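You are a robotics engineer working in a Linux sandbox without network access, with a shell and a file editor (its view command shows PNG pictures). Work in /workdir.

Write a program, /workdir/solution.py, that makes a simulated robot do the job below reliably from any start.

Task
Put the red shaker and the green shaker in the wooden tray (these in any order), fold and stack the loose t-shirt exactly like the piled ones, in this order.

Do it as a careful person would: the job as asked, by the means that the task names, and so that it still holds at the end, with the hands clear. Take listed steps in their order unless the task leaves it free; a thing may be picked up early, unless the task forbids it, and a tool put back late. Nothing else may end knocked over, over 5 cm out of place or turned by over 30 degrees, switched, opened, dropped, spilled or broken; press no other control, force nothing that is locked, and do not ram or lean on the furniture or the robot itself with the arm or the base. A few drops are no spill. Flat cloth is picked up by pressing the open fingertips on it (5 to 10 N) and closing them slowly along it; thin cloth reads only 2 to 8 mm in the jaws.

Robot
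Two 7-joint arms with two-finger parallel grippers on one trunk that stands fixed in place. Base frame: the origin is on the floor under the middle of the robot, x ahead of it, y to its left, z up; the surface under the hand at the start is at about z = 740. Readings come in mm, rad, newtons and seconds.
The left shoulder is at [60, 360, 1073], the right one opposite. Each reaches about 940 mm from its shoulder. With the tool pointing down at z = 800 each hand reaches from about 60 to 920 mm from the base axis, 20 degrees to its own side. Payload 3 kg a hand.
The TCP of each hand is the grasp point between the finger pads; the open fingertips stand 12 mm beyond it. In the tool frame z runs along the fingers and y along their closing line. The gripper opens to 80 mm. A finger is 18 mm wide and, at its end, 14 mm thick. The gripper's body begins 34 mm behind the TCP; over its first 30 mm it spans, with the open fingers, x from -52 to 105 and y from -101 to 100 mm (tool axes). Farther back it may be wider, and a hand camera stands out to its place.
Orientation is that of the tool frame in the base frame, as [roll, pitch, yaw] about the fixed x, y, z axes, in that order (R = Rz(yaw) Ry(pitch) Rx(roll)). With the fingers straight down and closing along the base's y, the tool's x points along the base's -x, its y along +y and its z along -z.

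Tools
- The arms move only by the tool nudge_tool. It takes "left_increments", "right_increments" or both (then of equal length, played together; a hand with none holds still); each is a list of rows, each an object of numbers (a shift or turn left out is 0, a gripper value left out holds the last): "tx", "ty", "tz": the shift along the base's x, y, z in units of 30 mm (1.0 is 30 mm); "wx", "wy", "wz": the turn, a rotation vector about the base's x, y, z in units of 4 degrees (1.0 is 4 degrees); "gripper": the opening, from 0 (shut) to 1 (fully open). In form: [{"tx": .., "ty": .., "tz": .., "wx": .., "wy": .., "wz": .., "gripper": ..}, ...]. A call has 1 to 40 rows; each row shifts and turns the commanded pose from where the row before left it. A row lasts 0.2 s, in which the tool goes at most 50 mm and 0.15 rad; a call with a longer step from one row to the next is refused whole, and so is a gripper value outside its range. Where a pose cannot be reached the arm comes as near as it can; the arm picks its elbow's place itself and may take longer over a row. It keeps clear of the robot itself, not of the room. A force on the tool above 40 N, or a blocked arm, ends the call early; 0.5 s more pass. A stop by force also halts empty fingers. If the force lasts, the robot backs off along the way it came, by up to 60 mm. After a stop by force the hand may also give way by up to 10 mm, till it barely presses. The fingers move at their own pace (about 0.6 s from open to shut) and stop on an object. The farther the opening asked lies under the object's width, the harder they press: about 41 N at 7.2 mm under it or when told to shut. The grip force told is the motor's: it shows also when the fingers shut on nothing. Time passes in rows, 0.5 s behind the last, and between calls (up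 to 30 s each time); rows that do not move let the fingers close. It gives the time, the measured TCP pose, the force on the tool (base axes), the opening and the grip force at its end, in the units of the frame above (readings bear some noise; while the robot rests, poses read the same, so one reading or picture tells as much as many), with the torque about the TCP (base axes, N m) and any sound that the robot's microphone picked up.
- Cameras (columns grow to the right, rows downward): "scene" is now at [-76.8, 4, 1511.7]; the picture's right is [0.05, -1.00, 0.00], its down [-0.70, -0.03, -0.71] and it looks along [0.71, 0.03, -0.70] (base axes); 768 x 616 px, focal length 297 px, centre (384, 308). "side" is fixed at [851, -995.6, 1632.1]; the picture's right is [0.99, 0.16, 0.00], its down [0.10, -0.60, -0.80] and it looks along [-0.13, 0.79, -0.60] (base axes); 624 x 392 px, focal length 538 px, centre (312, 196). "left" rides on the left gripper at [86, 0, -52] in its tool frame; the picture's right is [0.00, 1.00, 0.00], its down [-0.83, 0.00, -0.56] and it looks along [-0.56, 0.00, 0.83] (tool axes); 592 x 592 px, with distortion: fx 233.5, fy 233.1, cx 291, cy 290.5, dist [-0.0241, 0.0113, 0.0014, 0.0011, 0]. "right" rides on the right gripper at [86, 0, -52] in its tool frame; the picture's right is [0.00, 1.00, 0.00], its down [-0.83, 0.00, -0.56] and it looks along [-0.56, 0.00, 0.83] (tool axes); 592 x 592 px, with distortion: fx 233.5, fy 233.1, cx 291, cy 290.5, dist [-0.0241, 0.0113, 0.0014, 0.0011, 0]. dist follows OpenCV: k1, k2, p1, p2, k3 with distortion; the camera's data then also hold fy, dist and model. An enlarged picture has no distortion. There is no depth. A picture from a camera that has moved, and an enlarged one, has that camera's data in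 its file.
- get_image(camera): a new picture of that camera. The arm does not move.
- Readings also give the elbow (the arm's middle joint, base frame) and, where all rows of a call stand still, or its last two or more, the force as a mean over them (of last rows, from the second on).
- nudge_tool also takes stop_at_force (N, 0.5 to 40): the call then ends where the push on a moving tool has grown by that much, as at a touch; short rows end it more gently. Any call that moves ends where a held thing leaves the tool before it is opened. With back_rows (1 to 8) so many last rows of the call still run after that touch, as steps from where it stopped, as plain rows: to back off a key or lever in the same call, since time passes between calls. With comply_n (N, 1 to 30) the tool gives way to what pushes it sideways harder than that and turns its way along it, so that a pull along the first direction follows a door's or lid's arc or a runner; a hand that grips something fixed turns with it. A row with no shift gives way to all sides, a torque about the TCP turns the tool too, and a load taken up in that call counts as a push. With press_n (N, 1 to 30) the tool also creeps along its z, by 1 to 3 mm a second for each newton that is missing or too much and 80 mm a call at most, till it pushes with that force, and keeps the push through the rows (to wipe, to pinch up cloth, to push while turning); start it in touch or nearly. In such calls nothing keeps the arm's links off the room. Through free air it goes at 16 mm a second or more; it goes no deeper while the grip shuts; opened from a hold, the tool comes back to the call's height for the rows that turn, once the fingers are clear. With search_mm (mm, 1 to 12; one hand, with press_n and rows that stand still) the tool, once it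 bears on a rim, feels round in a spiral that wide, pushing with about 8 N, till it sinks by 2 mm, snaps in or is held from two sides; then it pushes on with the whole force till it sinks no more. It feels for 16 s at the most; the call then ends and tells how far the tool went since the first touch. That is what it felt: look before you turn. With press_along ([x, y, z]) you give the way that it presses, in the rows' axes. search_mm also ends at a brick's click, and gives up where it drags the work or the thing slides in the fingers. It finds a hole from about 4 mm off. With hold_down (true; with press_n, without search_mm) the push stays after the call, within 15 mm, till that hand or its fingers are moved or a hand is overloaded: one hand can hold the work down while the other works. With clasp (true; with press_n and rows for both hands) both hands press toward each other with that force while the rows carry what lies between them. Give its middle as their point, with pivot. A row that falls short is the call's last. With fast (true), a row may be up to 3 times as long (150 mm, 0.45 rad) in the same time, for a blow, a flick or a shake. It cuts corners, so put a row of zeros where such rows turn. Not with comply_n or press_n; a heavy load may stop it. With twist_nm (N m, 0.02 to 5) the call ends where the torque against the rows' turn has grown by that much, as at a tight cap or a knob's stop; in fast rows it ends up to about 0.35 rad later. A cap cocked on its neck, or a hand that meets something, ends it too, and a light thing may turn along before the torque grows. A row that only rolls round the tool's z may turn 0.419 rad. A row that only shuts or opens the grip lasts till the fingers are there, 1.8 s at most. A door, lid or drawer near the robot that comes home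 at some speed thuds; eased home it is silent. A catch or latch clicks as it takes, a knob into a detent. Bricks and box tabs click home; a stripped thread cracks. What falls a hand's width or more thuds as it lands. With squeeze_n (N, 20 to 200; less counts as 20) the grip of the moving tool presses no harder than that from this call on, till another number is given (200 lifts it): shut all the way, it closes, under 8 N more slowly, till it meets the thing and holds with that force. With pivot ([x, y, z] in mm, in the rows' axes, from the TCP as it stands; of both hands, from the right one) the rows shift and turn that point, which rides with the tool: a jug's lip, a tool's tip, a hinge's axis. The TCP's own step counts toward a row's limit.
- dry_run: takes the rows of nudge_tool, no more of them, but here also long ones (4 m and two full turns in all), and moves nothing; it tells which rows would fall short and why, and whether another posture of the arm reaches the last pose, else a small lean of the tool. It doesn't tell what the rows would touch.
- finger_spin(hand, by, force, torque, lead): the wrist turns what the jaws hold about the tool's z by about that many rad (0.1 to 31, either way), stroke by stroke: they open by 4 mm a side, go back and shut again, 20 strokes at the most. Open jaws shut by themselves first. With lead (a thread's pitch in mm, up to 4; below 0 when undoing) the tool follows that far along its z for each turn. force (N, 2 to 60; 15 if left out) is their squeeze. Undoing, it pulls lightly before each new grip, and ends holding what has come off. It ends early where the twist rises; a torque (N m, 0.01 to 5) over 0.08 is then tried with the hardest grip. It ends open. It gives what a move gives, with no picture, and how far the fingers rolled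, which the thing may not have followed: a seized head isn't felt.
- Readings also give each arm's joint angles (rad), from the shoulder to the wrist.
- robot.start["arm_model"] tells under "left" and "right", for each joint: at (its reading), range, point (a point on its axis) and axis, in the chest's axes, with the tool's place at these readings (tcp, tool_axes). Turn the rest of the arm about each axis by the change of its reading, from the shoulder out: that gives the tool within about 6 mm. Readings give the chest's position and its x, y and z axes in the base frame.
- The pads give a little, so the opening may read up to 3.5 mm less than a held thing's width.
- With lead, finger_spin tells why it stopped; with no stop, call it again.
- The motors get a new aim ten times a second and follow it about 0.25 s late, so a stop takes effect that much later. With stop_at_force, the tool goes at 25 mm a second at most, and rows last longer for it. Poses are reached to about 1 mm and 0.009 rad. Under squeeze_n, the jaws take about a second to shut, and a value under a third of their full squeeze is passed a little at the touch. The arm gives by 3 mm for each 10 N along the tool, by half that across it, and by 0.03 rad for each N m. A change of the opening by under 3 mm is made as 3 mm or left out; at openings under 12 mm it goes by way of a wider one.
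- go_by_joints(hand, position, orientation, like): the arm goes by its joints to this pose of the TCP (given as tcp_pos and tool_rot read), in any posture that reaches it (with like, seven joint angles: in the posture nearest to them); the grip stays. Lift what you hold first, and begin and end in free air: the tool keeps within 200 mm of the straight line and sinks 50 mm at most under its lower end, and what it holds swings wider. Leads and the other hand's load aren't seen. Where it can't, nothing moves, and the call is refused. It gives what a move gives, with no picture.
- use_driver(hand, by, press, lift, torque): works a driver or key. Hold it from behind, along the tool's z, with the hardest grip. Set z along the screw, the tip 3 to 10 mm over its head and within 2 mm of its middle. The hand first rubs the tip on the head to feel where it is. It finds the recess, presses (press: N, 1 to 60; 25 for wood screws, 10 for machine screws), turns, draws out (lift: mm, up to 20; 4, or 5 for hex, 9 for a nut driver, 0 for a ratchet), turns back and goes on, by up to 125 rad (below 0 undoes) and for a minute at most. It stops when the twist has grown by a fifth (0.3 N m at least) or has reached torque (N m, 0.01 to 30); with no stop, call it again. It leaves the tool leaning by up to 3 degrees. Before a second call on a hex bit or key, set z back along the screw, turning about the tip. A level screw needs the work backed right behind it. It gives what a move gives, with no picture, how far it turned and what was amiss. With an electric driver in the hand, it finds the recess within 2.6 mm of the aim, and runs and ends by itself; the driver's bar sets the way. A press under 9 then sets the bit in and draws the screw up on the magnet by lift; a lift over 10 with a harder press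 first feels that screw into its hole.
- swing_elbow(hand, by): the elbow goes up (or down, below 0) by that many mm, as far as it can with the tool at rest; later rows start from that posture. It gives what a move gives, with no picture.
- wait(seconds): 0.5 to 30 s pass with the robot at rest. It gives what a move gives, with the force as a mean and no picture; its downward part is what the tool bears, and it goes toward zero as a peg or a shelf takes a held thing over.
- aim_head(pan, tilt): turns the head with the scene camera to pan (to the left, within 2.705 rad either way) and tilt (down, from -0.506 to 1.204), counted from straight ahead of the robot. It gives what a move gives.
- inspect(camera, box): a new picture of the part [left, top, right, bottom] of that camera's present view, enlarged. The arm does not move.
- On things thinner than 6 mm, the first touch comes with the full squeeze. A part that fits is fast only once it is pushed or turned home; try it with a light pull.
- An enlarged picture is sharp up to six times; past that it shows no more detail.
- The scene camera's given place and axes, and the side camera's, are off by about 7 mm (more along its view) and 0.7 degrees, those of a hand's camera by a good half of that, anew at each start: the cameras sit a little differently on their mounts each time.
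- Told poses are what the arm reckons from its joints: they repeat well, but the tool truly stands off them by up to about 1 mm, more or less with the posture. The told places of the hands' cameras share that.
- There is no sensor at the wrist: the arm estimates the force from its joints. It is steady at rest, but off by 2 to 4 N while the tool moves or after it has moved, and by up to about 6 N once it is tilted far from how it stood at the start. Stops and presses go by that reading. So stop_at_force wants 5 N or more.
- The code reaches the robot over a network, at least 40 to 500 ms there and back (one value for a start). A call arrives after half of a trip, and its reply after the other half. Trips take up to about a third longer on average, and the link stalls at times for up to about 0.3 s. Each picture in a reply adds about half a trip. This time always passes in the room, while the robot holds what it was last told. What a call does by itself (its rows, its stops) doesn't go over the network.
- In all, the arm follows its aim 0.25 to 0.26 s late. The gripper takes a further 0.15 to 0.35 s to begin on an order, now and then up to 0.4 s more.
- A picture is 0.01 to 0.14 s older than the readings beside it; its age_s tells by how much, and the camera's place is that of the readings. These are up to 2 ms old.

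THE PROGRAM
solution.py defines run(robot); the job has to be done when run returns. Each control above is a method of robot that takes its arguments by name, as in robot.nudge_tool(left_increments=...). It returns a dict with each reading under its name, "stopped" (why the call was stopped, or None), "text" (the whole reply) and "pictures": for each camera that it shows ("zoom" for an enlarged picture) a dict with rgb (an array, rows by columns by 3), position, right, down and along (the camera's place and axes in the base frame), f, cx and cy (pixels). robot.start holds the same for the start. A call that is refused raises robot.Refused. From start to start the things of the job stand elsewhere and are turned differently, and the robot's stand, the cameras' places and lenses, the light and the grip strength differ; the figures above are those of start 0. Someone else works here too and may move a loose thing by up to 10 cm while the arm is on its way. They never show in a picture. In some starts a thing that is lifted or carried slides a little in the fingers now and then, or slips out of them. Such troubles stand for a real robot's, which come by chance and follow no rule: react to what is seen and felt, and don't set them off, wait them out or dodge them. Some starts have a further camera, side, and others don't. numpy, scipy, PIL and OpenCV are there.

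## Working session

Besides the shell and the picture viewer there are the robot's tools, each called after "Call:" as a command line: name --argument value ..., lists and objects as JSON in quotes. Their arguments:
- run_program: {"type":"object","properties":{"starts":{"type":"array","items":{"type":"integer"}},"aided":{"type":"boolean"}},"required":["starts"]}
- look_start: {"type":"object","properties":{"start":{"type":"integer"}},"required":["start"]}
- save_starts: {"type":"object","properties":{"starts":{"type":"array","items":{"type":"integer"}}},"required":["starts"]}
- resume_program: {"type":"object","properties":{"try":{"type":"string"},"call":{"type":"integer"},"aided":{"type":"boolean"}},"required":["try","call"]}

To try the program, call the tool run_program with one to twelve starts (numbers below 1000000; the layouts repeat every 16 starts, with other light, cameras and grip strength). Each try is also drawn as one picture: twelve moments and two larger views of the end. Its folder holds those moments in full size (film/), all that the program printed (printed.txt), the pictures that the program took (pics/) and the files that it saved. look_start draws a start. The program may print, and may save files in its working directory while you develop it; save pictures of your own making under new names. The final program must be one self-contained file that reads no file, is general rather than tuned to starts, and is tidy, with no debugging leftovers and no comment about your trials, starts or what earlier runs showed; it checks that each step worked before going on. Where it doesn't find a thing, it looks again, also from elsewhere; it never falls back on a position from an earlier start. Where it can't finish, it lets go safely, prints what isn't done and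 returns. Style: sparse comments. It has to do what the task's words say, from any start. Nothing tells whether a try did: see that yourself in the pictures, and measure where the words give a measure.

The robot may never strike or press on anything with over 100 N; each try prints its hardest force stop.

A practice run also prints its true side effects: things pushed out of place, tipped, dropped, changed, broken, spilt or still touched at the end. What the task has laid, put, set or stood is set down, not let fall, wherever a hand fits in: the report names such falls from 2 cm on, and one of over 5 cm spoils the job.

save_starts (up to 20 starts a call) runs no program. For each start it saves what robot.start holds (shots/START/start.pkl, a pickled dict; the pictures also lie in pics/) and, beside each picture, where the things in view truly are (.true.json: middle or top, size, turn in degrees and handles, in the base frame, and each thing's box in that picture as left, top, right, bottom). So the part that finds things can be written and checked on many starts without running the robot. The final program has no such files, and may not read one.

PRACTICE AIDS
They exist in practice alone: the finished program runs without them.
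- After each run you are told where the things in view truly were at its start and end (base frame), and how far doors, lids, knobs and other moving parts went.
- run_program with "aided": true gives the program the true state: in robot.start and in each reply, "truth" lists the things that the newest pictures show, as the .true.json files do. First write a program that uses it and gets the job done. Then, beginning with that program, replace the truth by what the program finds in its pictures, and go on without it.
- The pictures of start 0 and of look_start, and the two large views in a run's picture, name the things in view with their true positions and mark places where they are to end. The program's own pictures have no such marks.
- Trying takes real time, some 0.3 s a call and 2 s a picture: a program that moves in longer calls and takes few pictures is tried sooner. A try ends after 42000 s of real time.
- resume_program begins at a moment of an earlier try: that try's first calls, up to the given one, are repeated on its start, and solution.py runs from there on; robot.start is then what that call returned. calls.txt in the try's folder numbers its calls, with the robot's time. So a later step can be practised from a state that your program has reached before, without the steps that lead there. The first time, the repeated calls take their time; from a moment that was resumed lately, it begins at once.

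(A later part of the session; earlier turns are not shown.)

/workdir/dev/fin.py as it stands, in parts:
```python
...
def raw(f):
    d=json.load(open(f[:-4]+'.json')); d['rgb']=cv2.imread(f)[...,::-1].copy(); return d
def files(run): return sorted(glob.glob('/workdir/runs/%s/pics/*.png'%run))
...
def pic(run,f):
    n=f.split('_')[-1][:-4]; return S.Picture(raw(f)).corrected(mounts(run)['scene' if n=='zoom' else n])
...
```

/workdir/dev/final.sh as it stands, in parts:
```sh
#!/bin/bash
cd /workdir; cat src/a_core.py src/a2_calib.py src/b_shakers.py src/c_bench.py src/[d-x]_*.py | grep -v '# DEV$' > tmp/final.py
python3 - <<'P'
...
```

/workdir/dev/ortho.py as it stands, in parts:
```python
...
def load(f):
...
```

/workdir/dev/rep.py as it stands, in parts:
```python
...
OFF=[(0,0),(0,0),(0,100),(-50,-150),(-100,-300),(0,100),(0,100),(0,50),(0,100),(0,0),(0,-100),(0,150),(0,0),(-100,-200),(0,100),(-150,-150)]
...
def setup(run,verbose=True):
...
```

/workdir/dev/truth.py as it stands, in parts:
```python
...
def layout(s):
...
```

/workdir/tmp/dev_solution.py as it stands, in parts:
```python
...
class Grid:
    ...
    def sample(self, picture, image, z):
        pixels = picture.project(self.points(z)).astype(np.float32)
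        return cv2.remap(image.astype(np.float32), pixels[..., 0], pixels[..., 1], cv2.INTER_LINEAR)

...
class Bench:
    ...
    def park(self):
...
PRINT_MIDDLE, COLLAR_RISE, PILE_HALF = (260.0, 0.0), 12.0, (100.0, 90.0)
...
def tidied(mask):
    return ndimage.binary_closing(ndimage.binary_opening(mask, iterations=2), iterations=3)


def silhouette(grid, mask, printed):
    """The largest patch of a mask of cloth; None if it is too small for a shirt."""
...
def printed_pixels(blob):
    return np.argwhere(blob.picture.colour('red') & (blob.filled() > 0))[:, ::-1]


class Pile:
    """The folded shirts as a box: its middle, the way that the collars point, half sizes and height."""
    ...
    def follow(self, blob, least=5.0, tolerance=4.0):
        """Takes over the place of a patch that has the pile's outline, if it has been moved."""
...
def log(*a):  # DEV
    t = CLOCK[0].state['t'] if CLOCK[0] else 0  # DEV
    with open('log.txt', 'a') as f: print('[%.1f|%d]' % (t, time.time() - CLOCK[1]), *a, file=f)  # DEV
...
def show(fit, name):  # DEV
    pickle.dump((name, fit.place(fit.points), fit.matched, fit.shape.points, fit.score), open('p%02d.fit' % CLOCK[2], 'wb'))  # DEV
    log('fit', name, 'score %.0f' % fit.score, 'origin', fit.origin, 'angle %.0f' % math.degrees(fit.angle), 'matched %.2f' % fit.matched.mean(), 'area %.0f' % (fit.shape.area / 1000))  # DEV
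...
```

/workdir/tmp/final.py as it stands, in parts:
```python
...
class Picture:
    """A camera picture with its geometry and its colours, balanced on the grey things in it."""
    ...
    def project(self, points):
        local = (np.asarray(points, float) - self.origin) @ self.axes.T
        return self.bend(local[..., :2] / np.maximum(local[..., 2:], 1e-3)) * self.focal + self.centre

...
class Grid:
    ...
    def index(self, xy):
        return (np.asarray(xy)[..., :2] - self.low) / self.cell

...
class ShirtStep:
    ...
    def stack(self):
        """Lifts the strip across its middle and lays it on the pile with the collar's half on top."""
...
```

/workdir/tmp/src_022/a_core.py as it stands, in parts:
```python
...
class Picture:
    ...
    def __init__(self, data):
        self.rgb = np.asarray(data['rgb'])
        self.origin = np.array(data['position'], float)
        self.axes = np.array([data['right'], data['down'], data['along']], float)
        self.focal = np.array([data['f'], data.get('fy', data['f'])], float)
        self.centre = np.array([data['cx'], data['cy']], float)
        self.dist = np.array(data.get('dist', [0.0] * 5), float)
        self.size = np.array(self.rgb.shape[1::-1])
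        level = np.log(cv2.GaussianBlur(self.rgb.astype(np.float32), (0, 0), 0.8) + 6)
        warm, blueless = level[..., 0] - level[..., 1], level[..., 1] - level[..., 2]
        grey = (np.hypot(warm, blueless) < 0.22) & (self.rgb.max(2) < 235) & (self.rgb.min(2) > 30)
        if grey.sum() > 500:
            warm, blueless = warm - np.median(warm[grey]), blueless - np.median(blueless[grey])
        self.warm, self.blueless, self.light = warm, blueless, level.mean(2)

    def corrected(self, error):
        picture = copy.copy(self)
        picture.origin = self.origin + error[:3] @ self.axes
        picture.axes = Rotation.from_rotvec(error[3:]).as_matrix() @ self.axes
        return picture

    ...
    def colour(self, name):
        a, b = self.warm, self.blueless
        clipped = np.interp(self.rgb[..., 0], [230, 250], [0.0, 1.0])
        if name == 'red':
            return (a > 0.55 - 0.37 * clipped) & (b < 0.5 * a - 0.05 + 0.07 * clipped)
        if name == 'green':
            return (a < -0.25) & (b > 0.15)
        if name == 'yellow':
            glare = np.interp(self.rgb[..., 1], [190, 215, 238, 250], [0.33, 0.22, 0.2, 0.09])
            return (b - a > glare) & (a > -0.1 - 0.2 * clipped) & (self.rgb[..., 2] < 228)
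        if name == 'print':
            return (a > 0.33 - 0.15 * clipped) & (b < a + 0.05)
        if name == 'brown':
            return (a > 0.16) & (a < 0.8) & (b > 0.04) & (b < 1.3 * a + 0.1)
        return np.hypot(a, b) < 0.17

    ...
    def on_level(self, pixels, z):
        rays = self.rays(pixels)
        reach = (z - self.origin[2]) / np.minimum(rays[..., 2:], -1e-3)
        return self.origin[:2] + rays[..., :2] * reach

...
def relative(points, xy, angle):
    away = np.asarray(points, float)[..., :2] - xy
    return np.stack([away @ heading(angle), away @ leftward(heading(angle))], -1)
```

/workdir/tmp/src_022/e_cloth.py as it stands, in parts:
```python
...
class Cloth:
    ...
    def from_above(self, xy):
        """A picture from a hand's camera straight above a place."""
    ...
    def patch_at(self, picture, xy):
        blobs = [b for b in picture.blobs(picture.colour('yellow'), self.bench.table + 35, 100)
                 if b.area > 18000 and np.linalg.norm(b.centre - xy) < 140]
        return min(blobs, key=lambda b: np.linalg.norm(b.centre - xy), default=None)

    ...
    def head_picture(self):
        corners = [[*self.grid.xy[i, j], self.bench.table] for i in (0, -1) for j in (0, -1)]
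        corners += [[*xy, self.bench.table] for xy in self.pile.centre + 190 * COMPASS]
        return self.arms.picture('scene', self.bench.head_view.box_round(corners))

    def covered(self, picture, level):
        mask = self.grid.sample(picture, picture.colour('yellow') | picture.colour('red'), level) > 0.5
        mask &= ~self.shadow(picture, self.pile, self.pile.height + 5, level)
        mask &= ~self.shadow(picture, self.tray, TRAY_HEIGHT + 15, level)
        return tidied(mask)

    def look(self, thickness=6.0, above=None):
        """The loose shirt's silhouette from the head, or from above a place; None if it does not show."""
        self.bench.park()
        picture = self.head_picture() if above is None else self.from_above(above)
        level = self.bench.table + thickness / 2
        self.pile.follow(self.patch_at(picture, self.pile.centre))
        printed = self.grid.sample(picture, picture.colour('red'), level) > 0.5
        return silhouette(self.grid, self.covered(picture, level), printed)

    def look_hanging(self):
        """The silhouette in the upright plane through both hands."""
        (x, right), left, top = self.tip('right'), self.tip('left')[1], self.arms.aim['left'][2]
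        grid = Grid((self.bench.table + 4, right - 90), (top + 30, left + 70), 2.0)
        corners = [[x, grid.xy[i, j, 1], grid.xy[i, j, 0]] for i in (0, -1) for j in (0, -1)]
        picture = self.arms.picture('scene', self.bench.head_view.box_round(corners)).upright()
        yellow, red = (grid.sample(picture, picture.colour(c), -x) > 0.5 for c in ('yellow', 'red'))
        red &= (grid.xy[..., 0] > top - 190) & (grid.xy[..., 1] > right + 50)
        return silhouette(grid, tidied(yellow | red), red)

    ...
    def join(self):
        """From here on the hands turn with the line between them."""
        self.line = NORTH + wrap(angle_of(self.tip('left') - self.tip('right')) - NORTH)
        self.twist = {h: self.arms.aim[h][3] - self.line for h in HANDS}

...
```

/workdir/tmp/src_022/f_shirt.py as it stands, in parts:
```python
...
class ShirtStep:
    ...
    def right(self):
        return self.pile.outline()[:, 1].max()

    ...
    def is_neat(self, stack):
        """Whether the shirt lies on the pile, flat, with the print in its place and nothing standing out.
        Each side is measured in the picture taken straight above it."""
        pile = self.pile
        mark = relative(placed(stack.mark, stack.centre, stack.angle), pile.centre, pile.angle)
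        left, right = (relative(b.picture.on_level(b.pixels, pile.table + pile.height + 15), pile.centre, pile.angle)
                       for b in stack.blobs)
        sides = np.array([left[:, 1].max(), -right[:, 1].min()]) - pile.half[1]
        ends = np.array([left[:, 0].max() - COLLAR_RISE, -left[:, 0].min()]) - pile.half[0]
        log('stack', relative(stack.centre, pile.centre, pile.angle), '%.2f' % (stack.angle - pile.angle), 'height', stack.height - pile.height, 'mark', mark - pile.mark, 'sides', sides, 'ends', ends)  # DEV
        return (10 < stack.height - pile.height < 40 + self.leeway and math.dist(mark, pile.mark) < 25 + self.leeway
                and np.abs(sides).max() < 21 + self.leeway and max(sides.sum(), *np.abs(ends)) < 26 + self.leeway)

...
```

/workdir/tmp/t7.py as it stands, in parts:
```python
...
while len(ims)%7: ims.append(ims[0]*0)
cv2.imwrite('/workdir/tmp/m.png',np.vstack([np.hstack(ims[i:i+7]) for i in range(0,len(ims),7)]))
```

```bash
cd /workdir; cat > tmp/t10.py <<'P'
import sys,glob,cv2,numpy as np,os,pickle
np.set_printoptions(precision=2,suppress=True,linewidth=200)
def both(rgb):
    level=np.log(cv2.GaussianBlur(rgb.astype(np.float32),(0,0),0.8)+6)[::3,::3]; rgb=rgb[::3,::3]
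    t=np.stack([level[...,0]-level[...,1],level[...,1]-level[...,2]],-1)[(rgb.max(2)<235)&(rgb.min(2)>30)]
    g=np.hypot(*t.T)<0.22
    old=np.median(t[g],0) if g.sum()>55 else np.zeros(2)
    c=t[(t[:,1]-t[:,0]<0.3)]
    s=c.sum(1); seed=np.median(c[s<=np.percentile(s,30)],0)
    g2=np.hypot(*(t-seed).T)<0.22; new=np.median(t[g2],0) if g2.any() else seed
    return old,new,g.mean(),g2.mean(),seed
rows=[]
for run in sorted(os.listdir('runs')):
    if run[:3] not in ('021','022'): continue
    for f in sorted(glob.glob('runs/%s/pics/*.png'%run))[:48]:
        if 'side' in f: continue
        o,n,a,b,seed=both(cv2.imread(f)[...,::-1]); rows.append((f[9:].replace('/pics/',' '),np.hypot(*(o-n)),o,n,a,b,seed))
print(len(rows),np.percentile([r[1] for r in rows],[50,90,95,98,99]))
for r in sorted(rows,key=lambda r:-r[1])[:45]: print(r[0],'%.2f'%r[1],r[2],r[3],'%.3f %.2f'%r[4:6],r[6])
print('least grey')
for r in sorted(rows,key=lambda r:r[4])[:32]: print(r[0],'%.2f'%r[1],r[2],r[3],'%.3f %.2f'%r[4:6],r[6])
R=pickle.load(open('tmp/casts.pkl','rb')); A=np.array([r[1:] for r in R]); print(np.percentile(A[:,2:4],[0,1,2,10,50,90,98,99,100],axis=0).T)
P
time python tmp/t10.py
```

```text
980 [0.   0.   0.01 0.47 0.48]
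start113 017_right.png 0.49 [0. 0.] [0.41 0.27] 0.000 0.68 [0.39 0.25]
start113 092_right.png 0.49 [0. 0.] [0.41 0.27] 0.000 0.67 [0.4  0.25]
start113 036_right.png 0.49 [0. 0.] [0.41 0.27] 0.000 0.93 [0.39 0.25]
start113 013_right.png 0.49 [0. 0.] [0.41 0.26] 0.000 0.83 [0.39 0.24]
start113 103_right.png 0.49 [0. 0.] [0.41 0.26] 0.000 0.66 [0.4  0.25]
start113 114_right.png 0.49 [0. 0.] [0.41 0.26] 0.000 0.66 [0.4  0.25]
start113 125_right.png 0.49 [0. 0.] [0.41 0.26] 0.000 0.66 [0.4  0.25]
start113 098_right.png 0.49 [0. 0.] [0.41 0.26] 0.001 0.49 [0.4  0.25]
start113 010_right.png 0.48 [-0.08  0.19] [0.4  0.26] 0.006 0.85 [0.38 0.24]
start113 039_right.png 0.48 [0. 0.] [0.4  0.26] 0.000 0.92 [0.39 0.25]
start113 120_right.png 0.48 [0. 0.] [0.41 0.26] 0.000 0.81 [0.39 0.24]
start113 048_right.png 0.48 [0. 0.] [0.4  0.26] 0.000 0.58 [0.4  0.25]
start113 064_right.png 0.48 [0. 0.] [0.4  0.26] 0.000 0.93 [0.39 0.24]
start113 045_right.png 0.48 [0. 0.] [0.4  0.26] 0.000 0.64 [0.39 0.25]
start113 087_right.png 0.48 [0. 0.] [0.4  0.26] 0.000 0.82 [0.39 0.24]
start113 109_right.png 0.48 [0. 0.] [0.4  0.25] 0.000 0.64 [0.39 0.24]
start113 021_right.png 0.48 [0. 0.] [0.4  0.26] 0.000 0.69 [0.39 0.25]
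start113 000_right.png 0.47 [0. 0.] [0.4  0.26] 0.001 0.88 [0.37 0.24]
start113 071_right.png 0.47 [0. 0.] [0.39 0.25] 0.000 0.87 [0.37 0.24]
start113 073_right.png 0.47 [0. 0.] [0.39 0.26] 0.000 0.90 [0.37 0.24]
start113 062_right.png 0.46 [0. 0.] [0.39 0.25] 0.000 0.91 [0.38 0.23]
start108 012_right.png 0.05 [0.11 0.08] [0.13 0.13] 0.407 0.61 [0.1  0.06]
start102 058_right.png 0.04 [0.05 0.08] [0.07 0.12] 0.624 0.77 [0.03 0.06]
start108 015_right.png 0.04 [0.11 0.11] [0.14 0.14] 0.304 0.52 [0.11 0.11]
start105 012_right.png 0.02 [0.08 0.05] [0.09 0.08] 0.532 0.60 [0.06 0.02]
start108 008_right.png 0.02 [0.12 0.11] [0.13 0.13] 0.469 0.63 [0.1  0.08]
start108 182_right.png 0.02 [0.11 0.08] [0.12 0.1 ] 0.427 0.52 [0.1  0.08]
start116 007_left.png 0.02 [0.14 0.1 ] [0.15 0.11] 0.642 0.84 [0.13 0.08]
start108 000_right.png 0.01 [0.12 0.11] [0.13 0.12] 0.597 0.71 [0.09 0.08]
start105 015_right.png 0.01 [0.09 0.1 ] [0.1  0.11] 0.443 0.51 [0.07 0.06]
start123 012_right.png 0.01 [0.06 0.08] [0.06 0.09] 0.541 0.61 [0.03 0.06]
start123 015_right.png 0.01 [0.05 0.12] [0.06 0.12] 0.483 0.54 [0.03 0.09]
start108 037_right.png 0.01 [0.1  0.09] [0.11 0.1 ] 0.645 0.85 [0.09 0.07]
start112 015_right.png 0.01 [0.06 0.1 ] [0.07 0.11] 0.534 0.56 [0.03 0.05]
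start123 000_left.png 0.01 [0.1 0.1] [0.11 0.1 ] 0.634 0.70 [0.07 0.07]
start100 013_right.png 0.01 [0.13 0.09] [0.13 0.1 ] 0.483 0.56 [0.12 0.08]
start102 178_right.png 0.01 [0.04 0.07] [0.05 0.07] 0.453 0.52 [0.03 0.06]
start108 085_right.png 0.01 [0.11 0.09] [0.11 0.09] 0.547 0.64 [0.1  0.07]
start106 013_right.png 0.01 [0.07 0.07] [0.08 0.08] 0.553 0.60 [0.05 0.03]
start109 042_right.png 0.01 [0.04 0.08] [0.05 0.09] 0.710 0.81 [0.02 0.06]
start100 000_right.png 0.01 [0.12 0.09] [0.13 0.1 ] 0.577 0.64 [0.11 0.08]
start105 000_right.png 0.01 [0.09 0.08] [0.1  0.09] 0.585 0.63 [0.05 0.04]
start108 035_right.png 0.01 [0.11 0.1 ] [0.11 0.1 ] 0.730 0.81 [0.09 0.07]
start109 062_right.png 0.01 [0.05 0.08] [0.06 0.09] 0.741 0.83 [0.03 0.06]
start100 009_right.png 0.01 [0.12 0.1 ] [0.13 0.1 ] 0.535 0.60 [0.11 0.08]
least grey
start113 013_right.png 0.49 [0. 0.] [0.41 0.26] 0.000 0.83 [0.39 0.24]
start113 017_right.png 0.49 [0. 0.] [0.41 0.27] 0.000 0.68 [0.39 0.25]
start113 021_right.png 0.48 [0. 0.] [0.4  0.26] 0.000 0.69 [0.39 0.25]
start113 036_right.png 0.49 [0. 0.] [0.41 0.27] 0.000 0.93 [0.39 0.25]
start113 039_right.png 0.48 [0. 0.] [0.4  0.26] 0.000 0.92 [0.39 0.25]
start113 045_right.png 0.48 [0. 0.] [0.4  0.26] 0.000 0.64 [0.39 0.25]
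start113 048_right.png 0.48 [0. 0.] [0.4  0.26] 0.000 0.58 [0.4  0.25]
start113 062_right.png 0.46 [0. 0.] [0.39 0.25] 0.000 0.91 [0.38 0.23]
start113 064_right.png 0.48 [0. 0.] [0.4  0.26] 0.000 0.93 [0.39 0.24]
start113 071_right.png 0.47 [0. 0.] [0.39 0.25] 0.000 0.87 [0.37 0.24]
start113 073_right.png 0.47 [0. 0.] [0.39 0.26] 0.000 0.90 [0.37 0.24]
start113 087_right.png 0.48 [0. 0.] [0.4  0.26] 0.000 0.82 [0.39 0.24]
start113 092_right.png 0.49 [0. 0.] [0.41 0.27] 0.000 0.67 [0.4  0.25]
start113 103_right.png 0.49 [0. 0.] [0.41 0.26] 0.000 0.66 [0.4  0.25]
start113 109_right.png 0.48 [0. 0.] [0.4  0.25] 0.000 0.64 [0.39 0.24]
start113 114_right.png 0.49 [0. 0.] [0.41 0.26] 0.000 0.66 [0.4  0.25]
start113 120_right.png 0.48 [0. 0.] [0.41 0.26] 0.000 0.81 [0.39 0.24]
start113 125_right.png 0.49 [0. 0.] [0.41 0.26] 0.000 0.66 [0.4  0.25]
start113 000_right.png 0.47 [0. 0.] [0.4  0.26] 0.001 0.88 [0.37 0.24]
start113 098_right.png 0.49 [0. 0.] [0.41 0.26] 0.001 0.49 [0.4  0.25]
start113 010_right.png 0.48 [-0.08  0.19] [0.4  0.26] 0.006 0.85 [0.38 0.24]
start108 015_right.png 0.04 [0.11 0.11] [0.14 0.14] 0.304 0.52 [0.11 0.11]
start108 012_right.png 0.05 [0.11 0.08] [0.13 0.13] 0.407 0.61 [0.1  0.06]
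start108 182_right.png 0.02 [0.11 0.08] [0.12 0.1 ] 0.427 0.52 [0.1  0.08]
start105 015_right.png 0.01 [0.09 0.1 ] [0.1  0.11] 0.443 0.51 [0.07 0.06]
start110 015_right.png 0.01 [0.07 0.06] [0.07 0.07] 0.447 0.50 [0.06 0.05]
start102 178_right.png 0.01 [0.04 0.07] [0.05 0.07] 0.453 0.52 [0.03 0.06]
start100 016_right.png 0.01 [0.13 0.1 ] [0.13 0.1 ] 0.455 0.50 [0.12 0.09]
start102 083_right.png 0.00 [0.04 0.07] [0.04 0.07] 0.462 0.53 [0.03 0.06]
start108 008_right.png 0.02 [0.12 0.11] [0.13 0.13] 0.469 0.63 [0.1  0.08]
start123 015_right.png 0.01 [0.05 0.12] [0.06 0.12] 0.483 0.54 [0.03 0.09]
start100 013_right.png 0.01 [0.13 0.09] [0.13 0.1 ] 0.483 0.56 [0.12 0.08]
[[-0.14 -0.06 -0.06 -0.04  0.01  0.06  0.09  0.1   0.4 ]
 [-0.11 -0.08 -0.06 -0.02  0.02  0.07  0.1   0.15  0.25]]
real	0m54.691s
user	0m33.584s
sys	0m2.468s
```

```bash
cd /workdir; python - <<'P'
import re
p='src/a_core.py'; s=open(p).read()
old=s[s.index("        warm, blueless = level[..., 0] - level[..., 1], level[..., 1] - level[..., 2]\n"):s.index("    def corrected(self, error):")]
new='''        tints = level[..., :2] - level[..., 1:]
        plain = tints[(self.rgb.max(2) < 235) & (self.rgb.min(2) > 30)]
        if len(plain) > 500:
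            # All else in the room is warmer than its grey things, whatever the camera's cast.
            grey = plain[np.linalg.norm(plain - np.percentile(plain, 20, axis=0), axis=1) < 0.22]
            tints -= np.median(grey, axis=0) if len(grey) > 500 else 0
        self.warm, self.blueless, self.light = tints[..., 0], tints[..., 1], level.mean(2)

'''
open(p,'w').write(s.replace(old,new))
s=open('tmp/t10.py').read()
s=s.replace("s=c.sum(1); seed=np.median(c[s<=np.percentile(s,30)],0)","seed=np.percentile(t,20,axis=0)").replace("[:45]","[:36]").replace("[:32]","[:0]").replace("[:48]","[:60]")
open('tmp/t10.py','w').write(s)
P
python tmp/t10.py | grep -v start113 & ls runs/022_start123/pics | grep png | tr '\n' ' '; wait
```

```text
000_left.png 000_right.png 000_scene.png 000_side.png 002_zoom.png 004_scene.png 005_zoom.png 007_left.png 008_right.png 011_left.png 012_right.png 014_left.png 015_right.png 018_left.png 019_right.png 030_zoom.png 032_right.png 035_right.png 041_right.png 053_zoom.png 056_right.png 058_right.png 065_right.png 075_zoom.png 079_left.png 084_right.png 086_zoom.png 087_zoom.png 091_left.png 102_zoom.png 116_zoom.png 127_zoom.png 141_zoom.png 156_zoom.png 168_zoom.png 179_zoom.png 192_zoom.png 206_zoom.png 218_zoom.png 228_zoom.png 241_zoom.png 254_zoom.png 266_zoom.png 275_zoom.png 287_zoom.png 290_left.png 300_zoom.png 312_zoom.png 322_zoom.png 334_zoom.png 346_zoom.png 358_zoom.png 370_zoom.png 379_zoom.png 392_zoom.png 395_left.png 405_zoom.png 416_zoom.png 426_zoom.png 438_zoom.png 450_zoom.png 462_zoom.png 471_zoom.png 483_zoom.png 492_zoom.png 505_zoom.png 518_zoom.png 530_zoom.png 533_left.png 542_zoom.png 554_zoom.png 566_zoom.png 577_zoom.png 587_zoom.png 598_zoom.png 601_left.png 610_zoom.png 622_zoom.png 625_left.png 634_zoom.png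 646_zoom.png 649_left.png 658_zoom.png 670_zoom.png 683_zoom.png 694_zoom.png 704_zoom.png 715_zoom.png 726_zoom.png 737_zoom.png 747_zoom.png 758_zoom.png 761_left.png 770_zoom.png 782_zoom.png 1031 [0.   0.   0.01 0.22 0.48]
start108 012_right.png 0.05 [0.11 0.08] [0.13 0.13] 0.407 0.61 [0.11 0.08]
start102 058_right.png 0.04 [0.05 0.08] [0.07 0.12] 0.624 0.77 [0.03 0.07]
start108 015_right.png 0.04 [0.11 0.11] [0.14 0.15] 0.304 0.53 [0.12 0.13]
start105 012_right.png 0.03 [0.08 0.05] [0.09 0.08] 0.532 0.60 [0.07 0.03]
start108 008_right.png 0.02 [0.12 0.11] [0.13 0.13] 0.469 0.64 [0.11 0.1 ]
start108 182_right.png 0.02 [0.11 0.08] [0.12 0.1 ] 0.427 0.52 [0.11 0.08]
start116 007_left.png 0.02 [0.14 0.1 ] [0.15 0.11] 0.642 0.85 [0.14 0.08]
start105 015_right.png 0.01 [0.09 0.1 ] [0.1  0.11] 0.443 0.52 [0.09 0.1 ]
start108 000_right.png 0.01 [0.12 0.11] [0.13 0.12] 0.597 0.72 [0.1  0.09]
start123 015_right.png 0.01 [0.05 0.12] [0.06 0.12] 0.483 0.54 [0.04 0.1 ]
start123 012_right.png 0.01 [0.06 0.08] [0.06 0.09] 0.541 0.61 [0.04 0.07]
start108 037_right.png 0.01 [0.1  0.09] [0.11 0.1 ] 0.645 0.86 [0.09 0.08]
start112 015_right.png 0.01 [0.06 0.1 ] [0.07 0.11] 0.534 0.57 [0.04 0.07]
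start123 000_left.png 0.01 [0.1 0.1] [0.11 0.1 ] 0.634 0.70 [0.07 0.09]
start100 013_right.png 0.01 [0.13 0.09] [0.13 0.1 ] 0.483 0.56 [0.12 0.08]
least grey
[[-0.14 -0.06 -0.06 -0.04  0.01  0.06  0.09  0.1   0.4 ]
 [-0.11 -0.08 -0.06 -0.02  0.02  0.07  0.1   0.15  0.25]]
```

```bash
cd /workdir; python - <<'P'
import cv2,glob,numpy as np,os
fs=sorted(glob.glob('runs/022_start123/pics/*.png'))
fs=[f for f in fs if int(os.path.basename(f)[:3])>=79][:16]
ims=[]
for f in fs:
    im=cv2.imread(f); h,w=im.shape[:2]; k=min(480/w,380/h); im=cv2.resize(im,None,fx=k,fy=k,interpolation=cv2.INTER_AREA); c=np.zeros((380,480,3),np.uint8); c[:im.shape[0],:im.shape[1]]=im; cv2.putText(c,os.path.basename(f)+' %dx%d'%(w,h),(4,16),0,0.5,(0,0,255),1); ims.append(c)
cv2.imwrite('tmp/m.png',np.vstack([np.hstack(ims[i:i+4]) for i in range(0,16,4)]))
P
```

```text
(no output)
```

View /workdir/tmp/m.png

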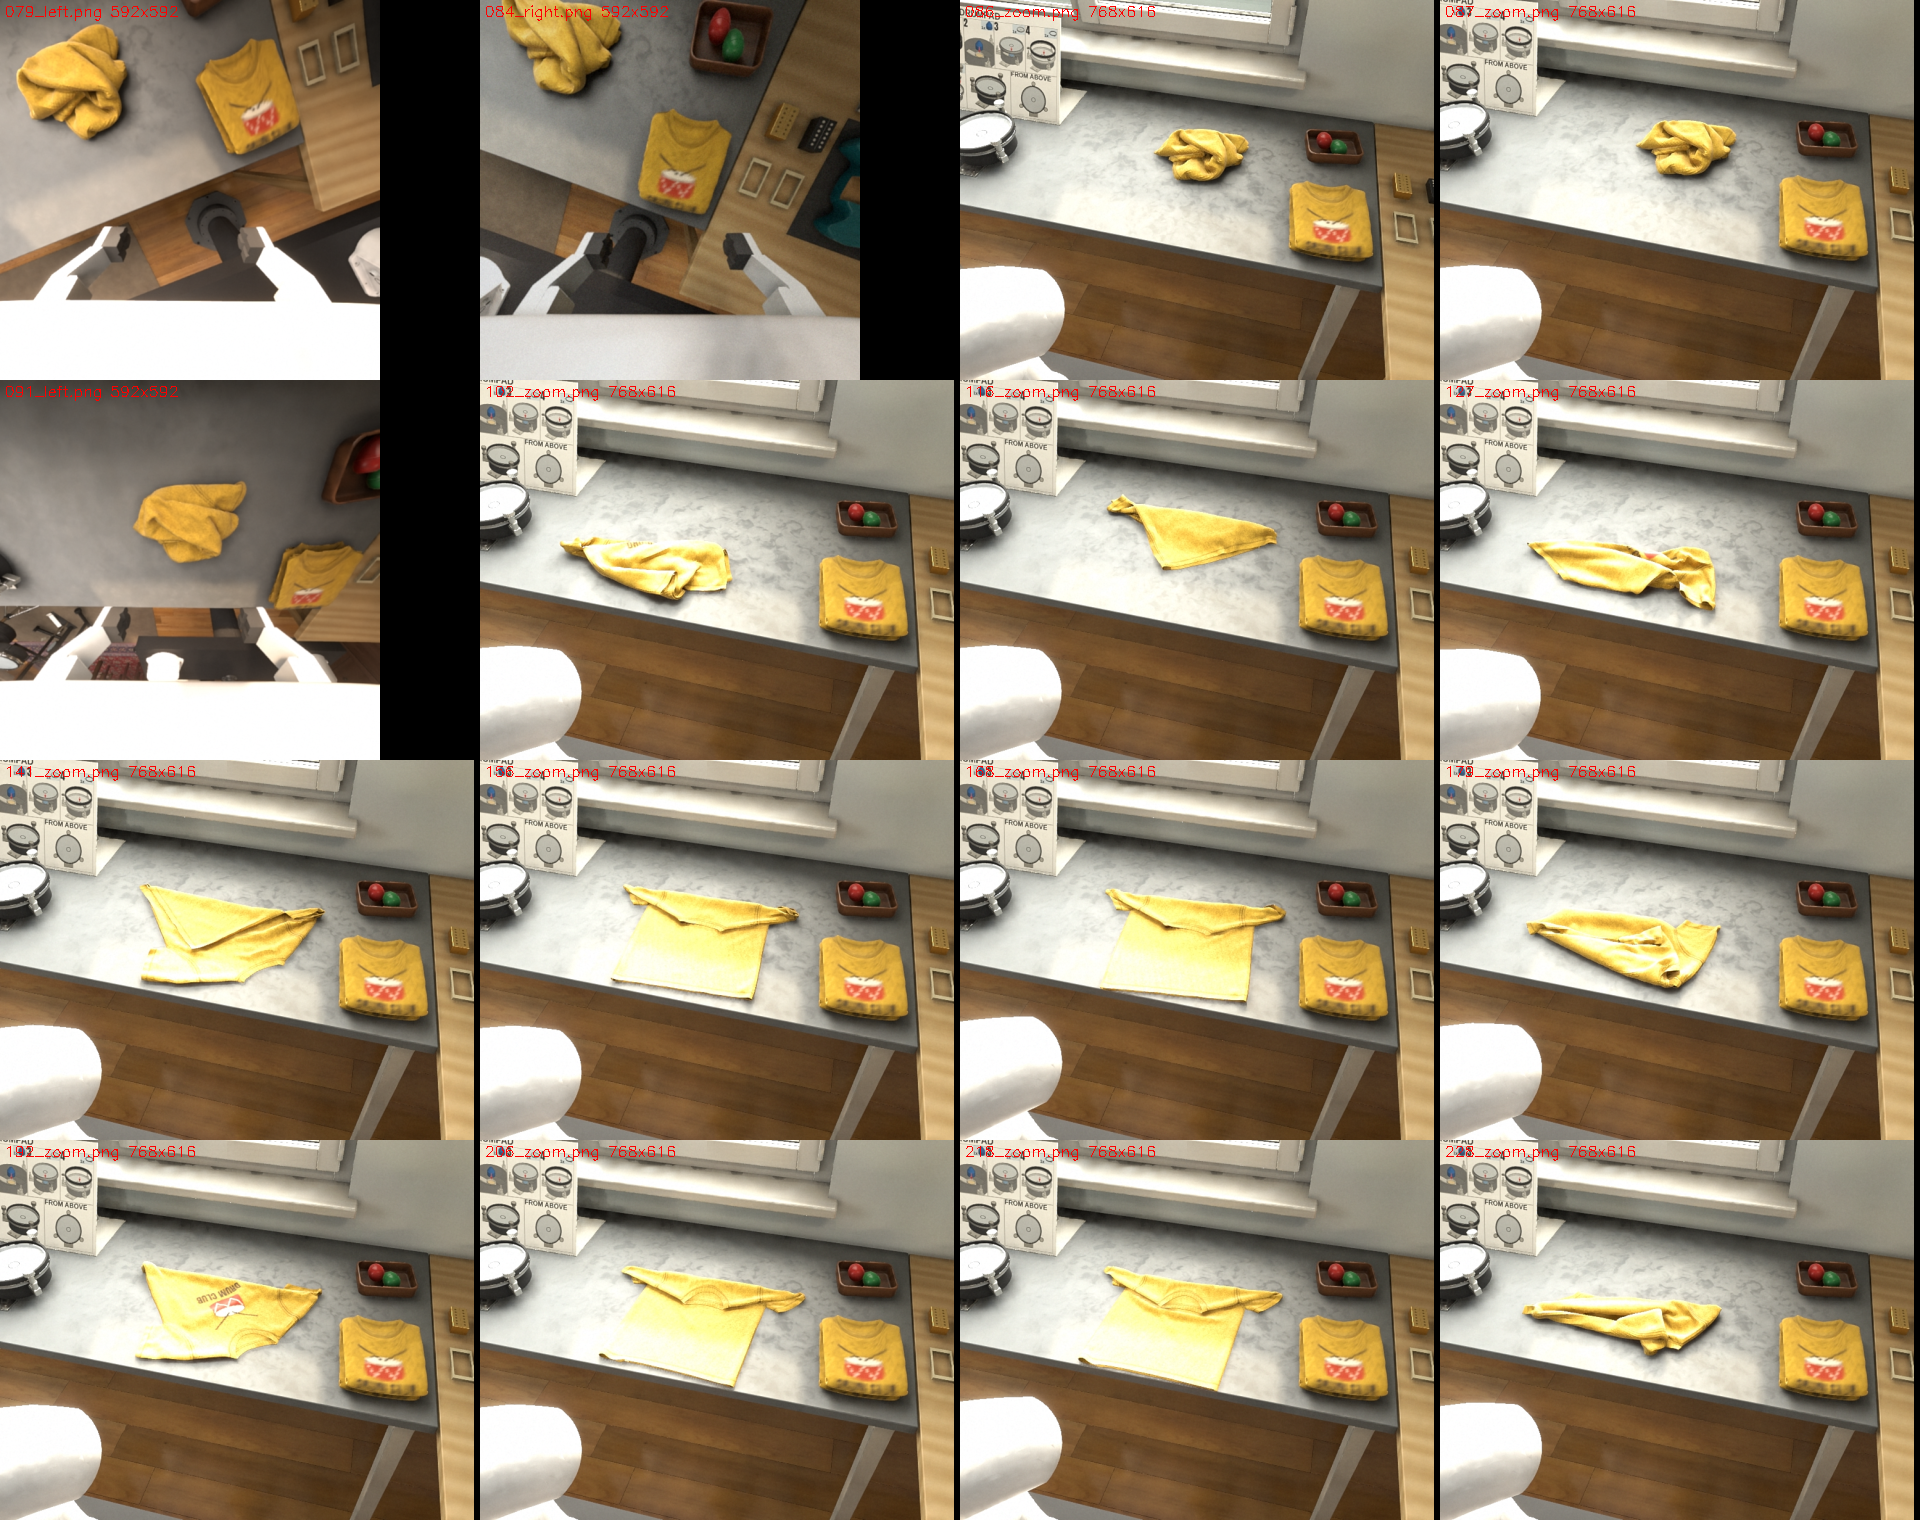

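```bash
cd /workdir; grep -n "class Grid" -A32 src/a2_calib.py; cat > tmp/t11.py <<'P'
import sys; sys.path.insert(0,'/workdir/dev')
from rep import *
np.set_printoptions(precision=0,suppress=True,linewidth=200)
for run in sys.argv[1:]:
    k=int(run.split('start')[1])%16; off=np.array(OFF[k]); T=layout(k)
    print(run)
    seen=set()
    for f in files(run):
        if not ('zoom' in f or 'scene' in f): continue
        d=raw(f); key=(round(d['f']/60),)
        if key in seen or d['position'][0]>300: continue
        seen.add(key); p=S.Picture(d); out=[]
        for xy in ((480,100),(480,300),(700,380),(900,100),(900,-100),(480,-130)):
            q=p.project([*(off+xy),740.]).astype(int)
            out.append(int(np.median(p.rgb[q[1]-2:q[1]+3,q[0]-2:q[0]+3,1])) if (q>2).all() and (q<p.size-3).all() else -1)
        print('  ',os.path.basename(f),'f %.0f'%d['f'],p.size,'mean %.0f'%p.rgb.mean(),out)
P
python tmp/t11.py 022_start123 021_start104 022_start114 022_start120 $(ls runs | grep ^020 | head -3)
```

```text
4:class Grid:
5-    """A map of a level surface, x along its rows' index and y along its columns'."""
6-
7-    def __init__(self, low, high, cell):
8-        self.low, self.cell = np.asarray(low, float), cell
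9-        self.shape = tuple(np.ceil((np.asarray(high) - low) / cell).astype(int))
10-        self.xy = self.place(np.stack(np.indices(self.shape), -1))
11-
12-    def place(self, index):
13-        return self.low + np.asarray(index) * self.cell
14-
15-    def index(self, xy):
16-        return (np.asarray(xy)[..., :2] - self.low) / self.cell
17-
18-    def points(self, z):
19-        return np.dstack([self.xy, np.full(self.shape, z)])
20-
21-    def sample(self, picture, image, z):
22-        pixels = picture.project(self.points(z)).astype(np.float32)
23-        return cv2.remap(image.astype(np.float32), pixels[..., 0], pixels[..., 1], cv2.INTER_LINEAR)
24-
25-    def at(self, image, xy, outside=0.0):
26-        index = np.moveaxis(self.index(xy), -1, 0)
27-        return ndimage.map_coordinates(image, index, np.float32, order=1, cval=outside)
28-
29-    def fill(self, polygon):
30-        corners = np.round(self.index(polygon)[:, ::-1] * 16).astype(np.int32)
31-        return cv2.fillPoly(np.zeros(self.shape, np.uint8), [corners], 1, shift=4) > 0
32-
33-
34-def texture_map(picture, grid, z, on_hand):
35-    """The picture's fine texture seen from above, and where it can be trusted."""
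36-    usable = np.ones(picture.light.shape, np.float32)
022_start123
   000_scene.png f 381 [768 616] mean 149 [255, 255, 251, 169, 171, 190]
   002_zoom.png f 626 [768 616] mean 145 [254, 255, 255, 208, 127, 198]
   005_zoom.png f 789 [768 616] mean 143 [255, 255, 255, 177, 127, 202]
   086_zoom.png f 670 [768 616] mean 138 [248, 253, 243, 162, 115, 182]
   087_zoom.png f 709 [768 616] mean 139 [254, 255, 247, 168, 118, 188]
021_start104
   000_scene.png f 355 [768 616] mean 136 [208, 212, 210, 142, 114, 145]
   002_zoom.png f 582 [768 616] mean 148 [224, 230, 234, 152, 134, 169]
   006_zoom.png f 761 [768 616] mean 141 [228, 234, 237, 150, 139, 172]
   092_zoom.png f 646 [768 616] mean 141 [214, 222, 224, 144, 131, 164]
   093_zoom.png f 717 [768 616] mean 146 [227, 232, 234, 149, 138, 173]
   159_zoom.png f 1200 [768 616] mean 151 [-1, -1, 237, 102, 136, -1]
022_start114
   000_scene.png f 303 [768 616] mean 136 [150, 158, 171, 123, 105, 117]
   002_zoom.png f 498 [768 616] mean 131 [156, 164, 174, 128, 111, 133]
   005_zoom.png f 751 [768 616] mean 118 [157, 167, 180, 128, 112, 134]
   101_zoom.png f 638 [768 616] mean 126 [158, 165, 180, 125, 113, 135]
   102_zoom.png f 708 [768 616] mean 124 [156, 167, 180, 130, 113, 135]
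   169_zoom.png f 1194 [768 616] mean 126 [-1, -1, 178, 100, 104, -1]
022_start120
   000_scene.png f 358 [768 616] mean 130 [163, 160, 173, 100, 70, 119]
   002_zoom.png f 588 [768 616] mean 136 [189, 183, 201, 133, 102, 150]
   006_zoom.png f 771 [768 616] mean 125 [189, 183, 200, 134, 102, 154]
   088_zoom.png f 652 [768 616] mean 132 [186, 184, 199, 130, 102, 149]
   089_zoom.png f 713 [768 616] mean 129 [189, 183, 201, 132, 103, 152]
   155_zoom.png f 1202 [768 616] mean 141 [-1, -1, 205, 108, 101, -1]
020_start35
   000_scene.png f 287 [768 616] mean 95 [119, 124, 108, 39, 24, 93]
   002_zoom.png f 472 [768 616] mean 89 [135, 140, 124, 44, 21, 107]
   006_zoom.png f 728 [768 616] mean 80 [144, 152, 135, 47, 23, 119]
   086_zoom.png f 581 [768 616] mean 88 [147, 154, 136, 50, 22, 121]
   087_zoom.png f 667 [768 616] mean 84 [152, 160, 142, 50, 19, 126]
   154_zoom.png f 1109 [768 616] mean 98 [-1, -1, 143, 77, 16, -1]
   188_zoom.png f 2107 [768 616] mean 84 [-1, -1, -1, -1, -1, 125]
020_start38
   000_scene.png f 302 [768 616] mean 134 [174, 173, 180, 113, 36, 121]
   002_zoom.png f 495 [768 616] mean 141 [200, 199, 209, 134, 41, 156]
   005_zoom.png f 759 [768 616] mean 125 [198, 195, 211, 135, 40, 158]
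   086_zoom.png f 638 [768 616] mean 133 [198, 196, 209, 135, 44, 159]
   087_zoom.png f 698 [768 616] mean 130 [196, 195, 211, 135, 41, 160]
   153_zoom.png f 1194 [768 616] mean 134 [-1, -1, 211, 115, 47, -1]
   187_zoom.png f 1998 [768 616] mean 120 [-1, -1, -1, -1, -1, 158]
020_start40
   000_scene.png f 370 [768 616] mean 120 [141, 147, 161, 112, 94, 110]
   002_zoom.png f 607 [768 616] mean 121 [143, 152, 163, 129, 110, 122]
   006_zoom.png f 762 [768 616] mean 111 [143, 151, 159, 130, 112, 123]
   088_zoom.png f 646 [768 616] mean 119 [144, 151, 161, 127, 111, 125]
   089_zoom.png f 716 [768 616] mean 116 [144, 151, 162, 129, 111, 124]
   203_zoom.png f 1189 [768 616] mean 120 [-1, -1, 166, 105, 102, -1]
   251_zoom.png f 1948 [768 616] mean 109 [-1, -1, -1, -1, -1, 127]
```

```bash
cd /workdir; python - <<'P'
p='src/e_cloth.py'; s=open(p).read()
old=s[s.index("    def look(self, thickness=6.0, above=None):"):s.index("    def look_hanging(self):")]
new='''    def look(self, thickness=6.0, above=None):
        """The loose shirt's silhouette from the head, or from above a place; None if it does not show.
        Where glare hides its edge, a hand's camera looks too."""
        self.bench.park()
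        picture = self.head_picture() if above is None else self.from_above(above)
        grid, level = self.grid, self.bench.table + thickness / 2
        self.pile.follow(self.patch_at(picture, self.pile.centre))
        cloth = ndimage.binary_fill_holes(self.covered(picture, level))
        printed, glare = (grid.sample(picture, picture.colour(c), level) > 0.5 for c in ('red', 'glare'))
        hidden = glare & ~cloth & ndimage.binary_dilation(cloth, iterations=8)
        log('glare', hidden.sum())  # DEV
        if hidden.sum() > 150:
            picture = self.from_above(np.array([max(self.bench.front + 90, 500), grid.xy[hidden, 1].mean()]))
            cloth = tidied(cloth | self.covered(picture, level) & ndimage.binary_dilation(glare, iterations=12))
            printed |= grid.sample(picture, picture.colour('red'), level) > 0.5
        return silhouette(grid, cloth, printed)

'''
open(p,'w').write(s.replace(old,new))
p='src/a_core.py'; s=open(p).read()
s=s.replace('''        if name == 'brown':
''','''        if name == 'glare':
            return (self.rgb[..., 1] > 244) & (self.rgb[..., 2] > 205)
        if name == 'brown':
''').replace("            glare = np.interp(self.rgb[..., 1]","            least = np.interp(self.rgb[..., 1]").replace("(b - a > glare)","(b - a > least)")
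open(p,'w').write(s)
p='src/f_shirt.py'; s=open(p).read()
s=s.replace('''        Each side is measured in the picture taken straight above it."""''','''        A side counts as far as it shows from both sides, so that the shirts below don't add to it."""''')
s=s.replace('''        left, right = (relative(b.picture.on_level(b.pixels, pile.table + pile.height + 15), pile.centre, pile.angle)
                       for b in stack.blobs)
        sides = np.array([left[:, 1].max(), -right[:, 1].min()]) - pile.half[1]
        ends = np.array([left[:, 0].max() - COLLAR_RISE, -left[:, 0].min()]) - pile.half[0]
''','''        views = [relative(b.picture.on_level(b.pixels, pile.table + pile.height + 15), pile.centre, pile.angle)
                 for b in stack.blobs]
        sides = np.min([(v[:, 1].max(), -v[:, 1].min()) for v in views], 0) - pile.half[1]
        ends = np.array([views[0][:, 0].max() - COLLAR_RISE, -views[0][:, 0].min()]) - pile.half[0]
        log('per view', np.array([(v[:, 1].max(), -v[:, 1].min()) for v in views]).ravel() - pile.half[1])  # DEV
''')
s=s.replace('''                and np.abs(sides).max() < 21 + self.leeway and max(sides.sum(), *np.abs(ends)) < 26 + self.leeway)''','''                and np.abs(sides).max() < 22 + self.leeway and sides.sum() < 29 + self.leeway
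                and np.abs(ends).max() < 26 + self.leeway)''')
open(p,'w').write(s)
P
dev/build.sh; cp solution.py tmp/dev_solution.py; cp tmp/final_022.py solution.py
cat > tmp/t12.py <<'P'
import sys; sys.path.insert(0,'/workdir/dev')
from rep import *
np.set_printoptions(precision=1,suppress=True,linewidth=200)
for run in sys.argv[1:]:
    try: st=setup(run,False); c=st.cloth; P=st.pile
    except Exception as e: print(run,'no setup',e); continue
    fs=[f for f in files(run) if int(os.path.basename(f)[:3])>120]
    for i in range(1,len(fs)-1):
        if all('zoom' not in f for f in fs[i:i+2]) and 'zoom' in fs[i-1]:
            bl=[c.patch_at(pic(run,f),P.centre) for f in fs[i:i+2]]
            if not all(b and len(S.printed_pixels(b))>30 for b in bl): print(run,os.path.basename(fs[i]),'no stack'); continue
            out=[]; S.log=lambda *a: out.append(' '.join(str(v) for v in a)); ok=st.is_neat(S.Pile(bl,740.)); S.log=lambda *a:None
            print(run[4:],os.path.basename(fs[i])[:3],ok,*out)
P
(python tmp/t12.py 022_start{112,114,115,118,120,121,127} > tmp/o1.txt 2>&1 &  python tmp/t12.py 021_start{101,102,103,104,105,106,107,108,109,110,111} > tmp/o2.txt 2>&1; wait); cat tmp/o1.txt tmp/o2.txt
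```

```text
start112 194 True per view [ 9.1  9.9 12.9  3.9] stack [ 0.8 -0.4] 0.01 height 29.0 mark [ 6.1 -0.9] sides [9.1 3.9] ends [9.8 9. ]
start114 191 True per view [ 8.9 20.  16.9 18.6] stack [6.  0.5] -0.01 height 30.0 mark [13.  -1.1] sides [ 8.9 18.6] ends [16.3  8.2]
start114 342 True per view [ 5.9 23.1 11.2 20.8] stack [ 5.7 -3.5] -0.02 height 32.0 mark [ 9.2 -2.8] sides [ 5.9 20.8] ends [12.4  8.8]
start115 176 True per view [ 5.1 10.7 11.4  3. ] stack [-0.5  3. ] 0.01 height 31.0 mark [10.  -1.3] sides [5.1 3. ] ends [7.1 7.3]
start118 206 True per view [16.8 21.7 15.   9.7] stack [ 8.7 -1.6] 0.00 height 33.0 mark [11.4 -2.2] sides [15.   9.7] ends [15.6  6.2]
start118 495 False per view [20.1 26.4 31.4 22.1] stack [7.6 3.5] -0.02 height 32.0 mark [11.1 -2.8] sides [20.1 22.1] ends [14.7  9.3]
start118 787 False per view [11.5 42.3 17.  26.6] stack [ 4.  -3.3] 0.01 height 31.0 mark [11.1  7. ] sides [11.5 26.6] ends [15.5  8.4]
start120 176 True per view [ 5.8 15.2  4.1 15.1] stack [ 3.9 -3.5] -0.01 height 24.0 mark [10.1  2.4] sides [ 4.1 15.1] ends [13.6  7.9]
start121 181 True per view [ 7.8  6.2 10.2  5.5] stack [1.9 1.6] 0.02 height 26.0 mark [ 9.9 -1.7] sides [7.8 5.5] ends [12.4 12.5]
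start127 176 True per view [ 8.2 14.1 11.1 13.4] stack [7.  1.4] 0.02 height 26.0 mark [7.4 4.6] sides [ 8.2 13.4] ends [18.6  7.4]
start101 176 True per view [12.5  9.4  8.6  3.8] stack [ 2.6 -1.1] -0.01 height 26.0 mark [11.1 -4.6] sides [8.6 3.8] ends [11.4  7.1]
start102 173 False per view [ 9.7 32.4 10.7 30.9] stack [ 8.2 -6.5] -0.02 height 29.0 mark [13.1  3.6] sides [ 9.7 30.9] ends [20.3  4.3]
start102 297 True per view [ 4.9 11.3 10.2  9.1] stack [ 9.2 -0.6] 0.00 height 29.0 mark [14.5  6.1] sides [4.9 9.1] ends [19.7  6.8]
start103 184 True per view [ 9.4 13.   6.2  6.1] stack [-1.9 -1.8] 0.01 height 21.0 mark [-3.8 -3.8] sides [6.2 6.1] ends [ 4.8 12.4]
start104 181 True per view [ 9.6 14.3 14.6  3.4] stack [ 8.9 -0.8] 0.01 height 29.0 mark [15.5 -3.9] sides [9.6 3.4] ends [25.   3.9]
start105 222 True per view [ 6.  33.8  8.7 15.2] stack [ 4.9 -2.8] -0.01 height 32.0 mark [6.6 0.8] sides [ 6.  15.2] ends [19.6 11.6]
start106 164 True per view [ 5.8 13.8 14.1  5.7] stack [4.  2.8] -0.03 height 33.0 mark [12.7 -0.2] sides [5.8 5.7] ends [13.1  8.9]
start107 176 True per view [ 6.9 19.7  7.7 19. ] stack [ 3.5 -2.1] -0.02 height 31.0 mark [9.4 2.8] sides [ 6.9 19. ] ends [10.1  9.3]
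start108 178 True per view [ 8.1  2.1 14.9  1.7] stack [2.1 5.6] 0.04 height 34.0 mark [3.6 7.3] sides [8.1 1.7] ends [12.8 10.4]
start109 183 False per view [31.4 -6.  42.  -9.9] stack [ 2.  25.5] -0.01 height 34.0 mark [ 1.8 27. ] sides [31.4 -9.9] ends [9.  8.4]
start110 174 True per view [ 8.6 17.3 15.1 10.1] stack [ 4.8 -1. ] 0.01 height 24.0 mark [11.5 -8.5] sides [ 8.6 10.1] ends [ 8.9 11. ]
start111 183 False per view [13.3 29.3 14.1 26.7] stack [ 7.9 -4.4] -0.02 height 29.0 mark [ 9.6 -1.8] sides [13.3 26.7] ends [14.4  5.1]
start111 318 True per view [ 5.  23.1  7.9  8.6] stack [ 7.8 -3.9] -0.01 height 24.0 mark [14.   3.6] sides [5.  8.6] ends [16.   6.2]
```

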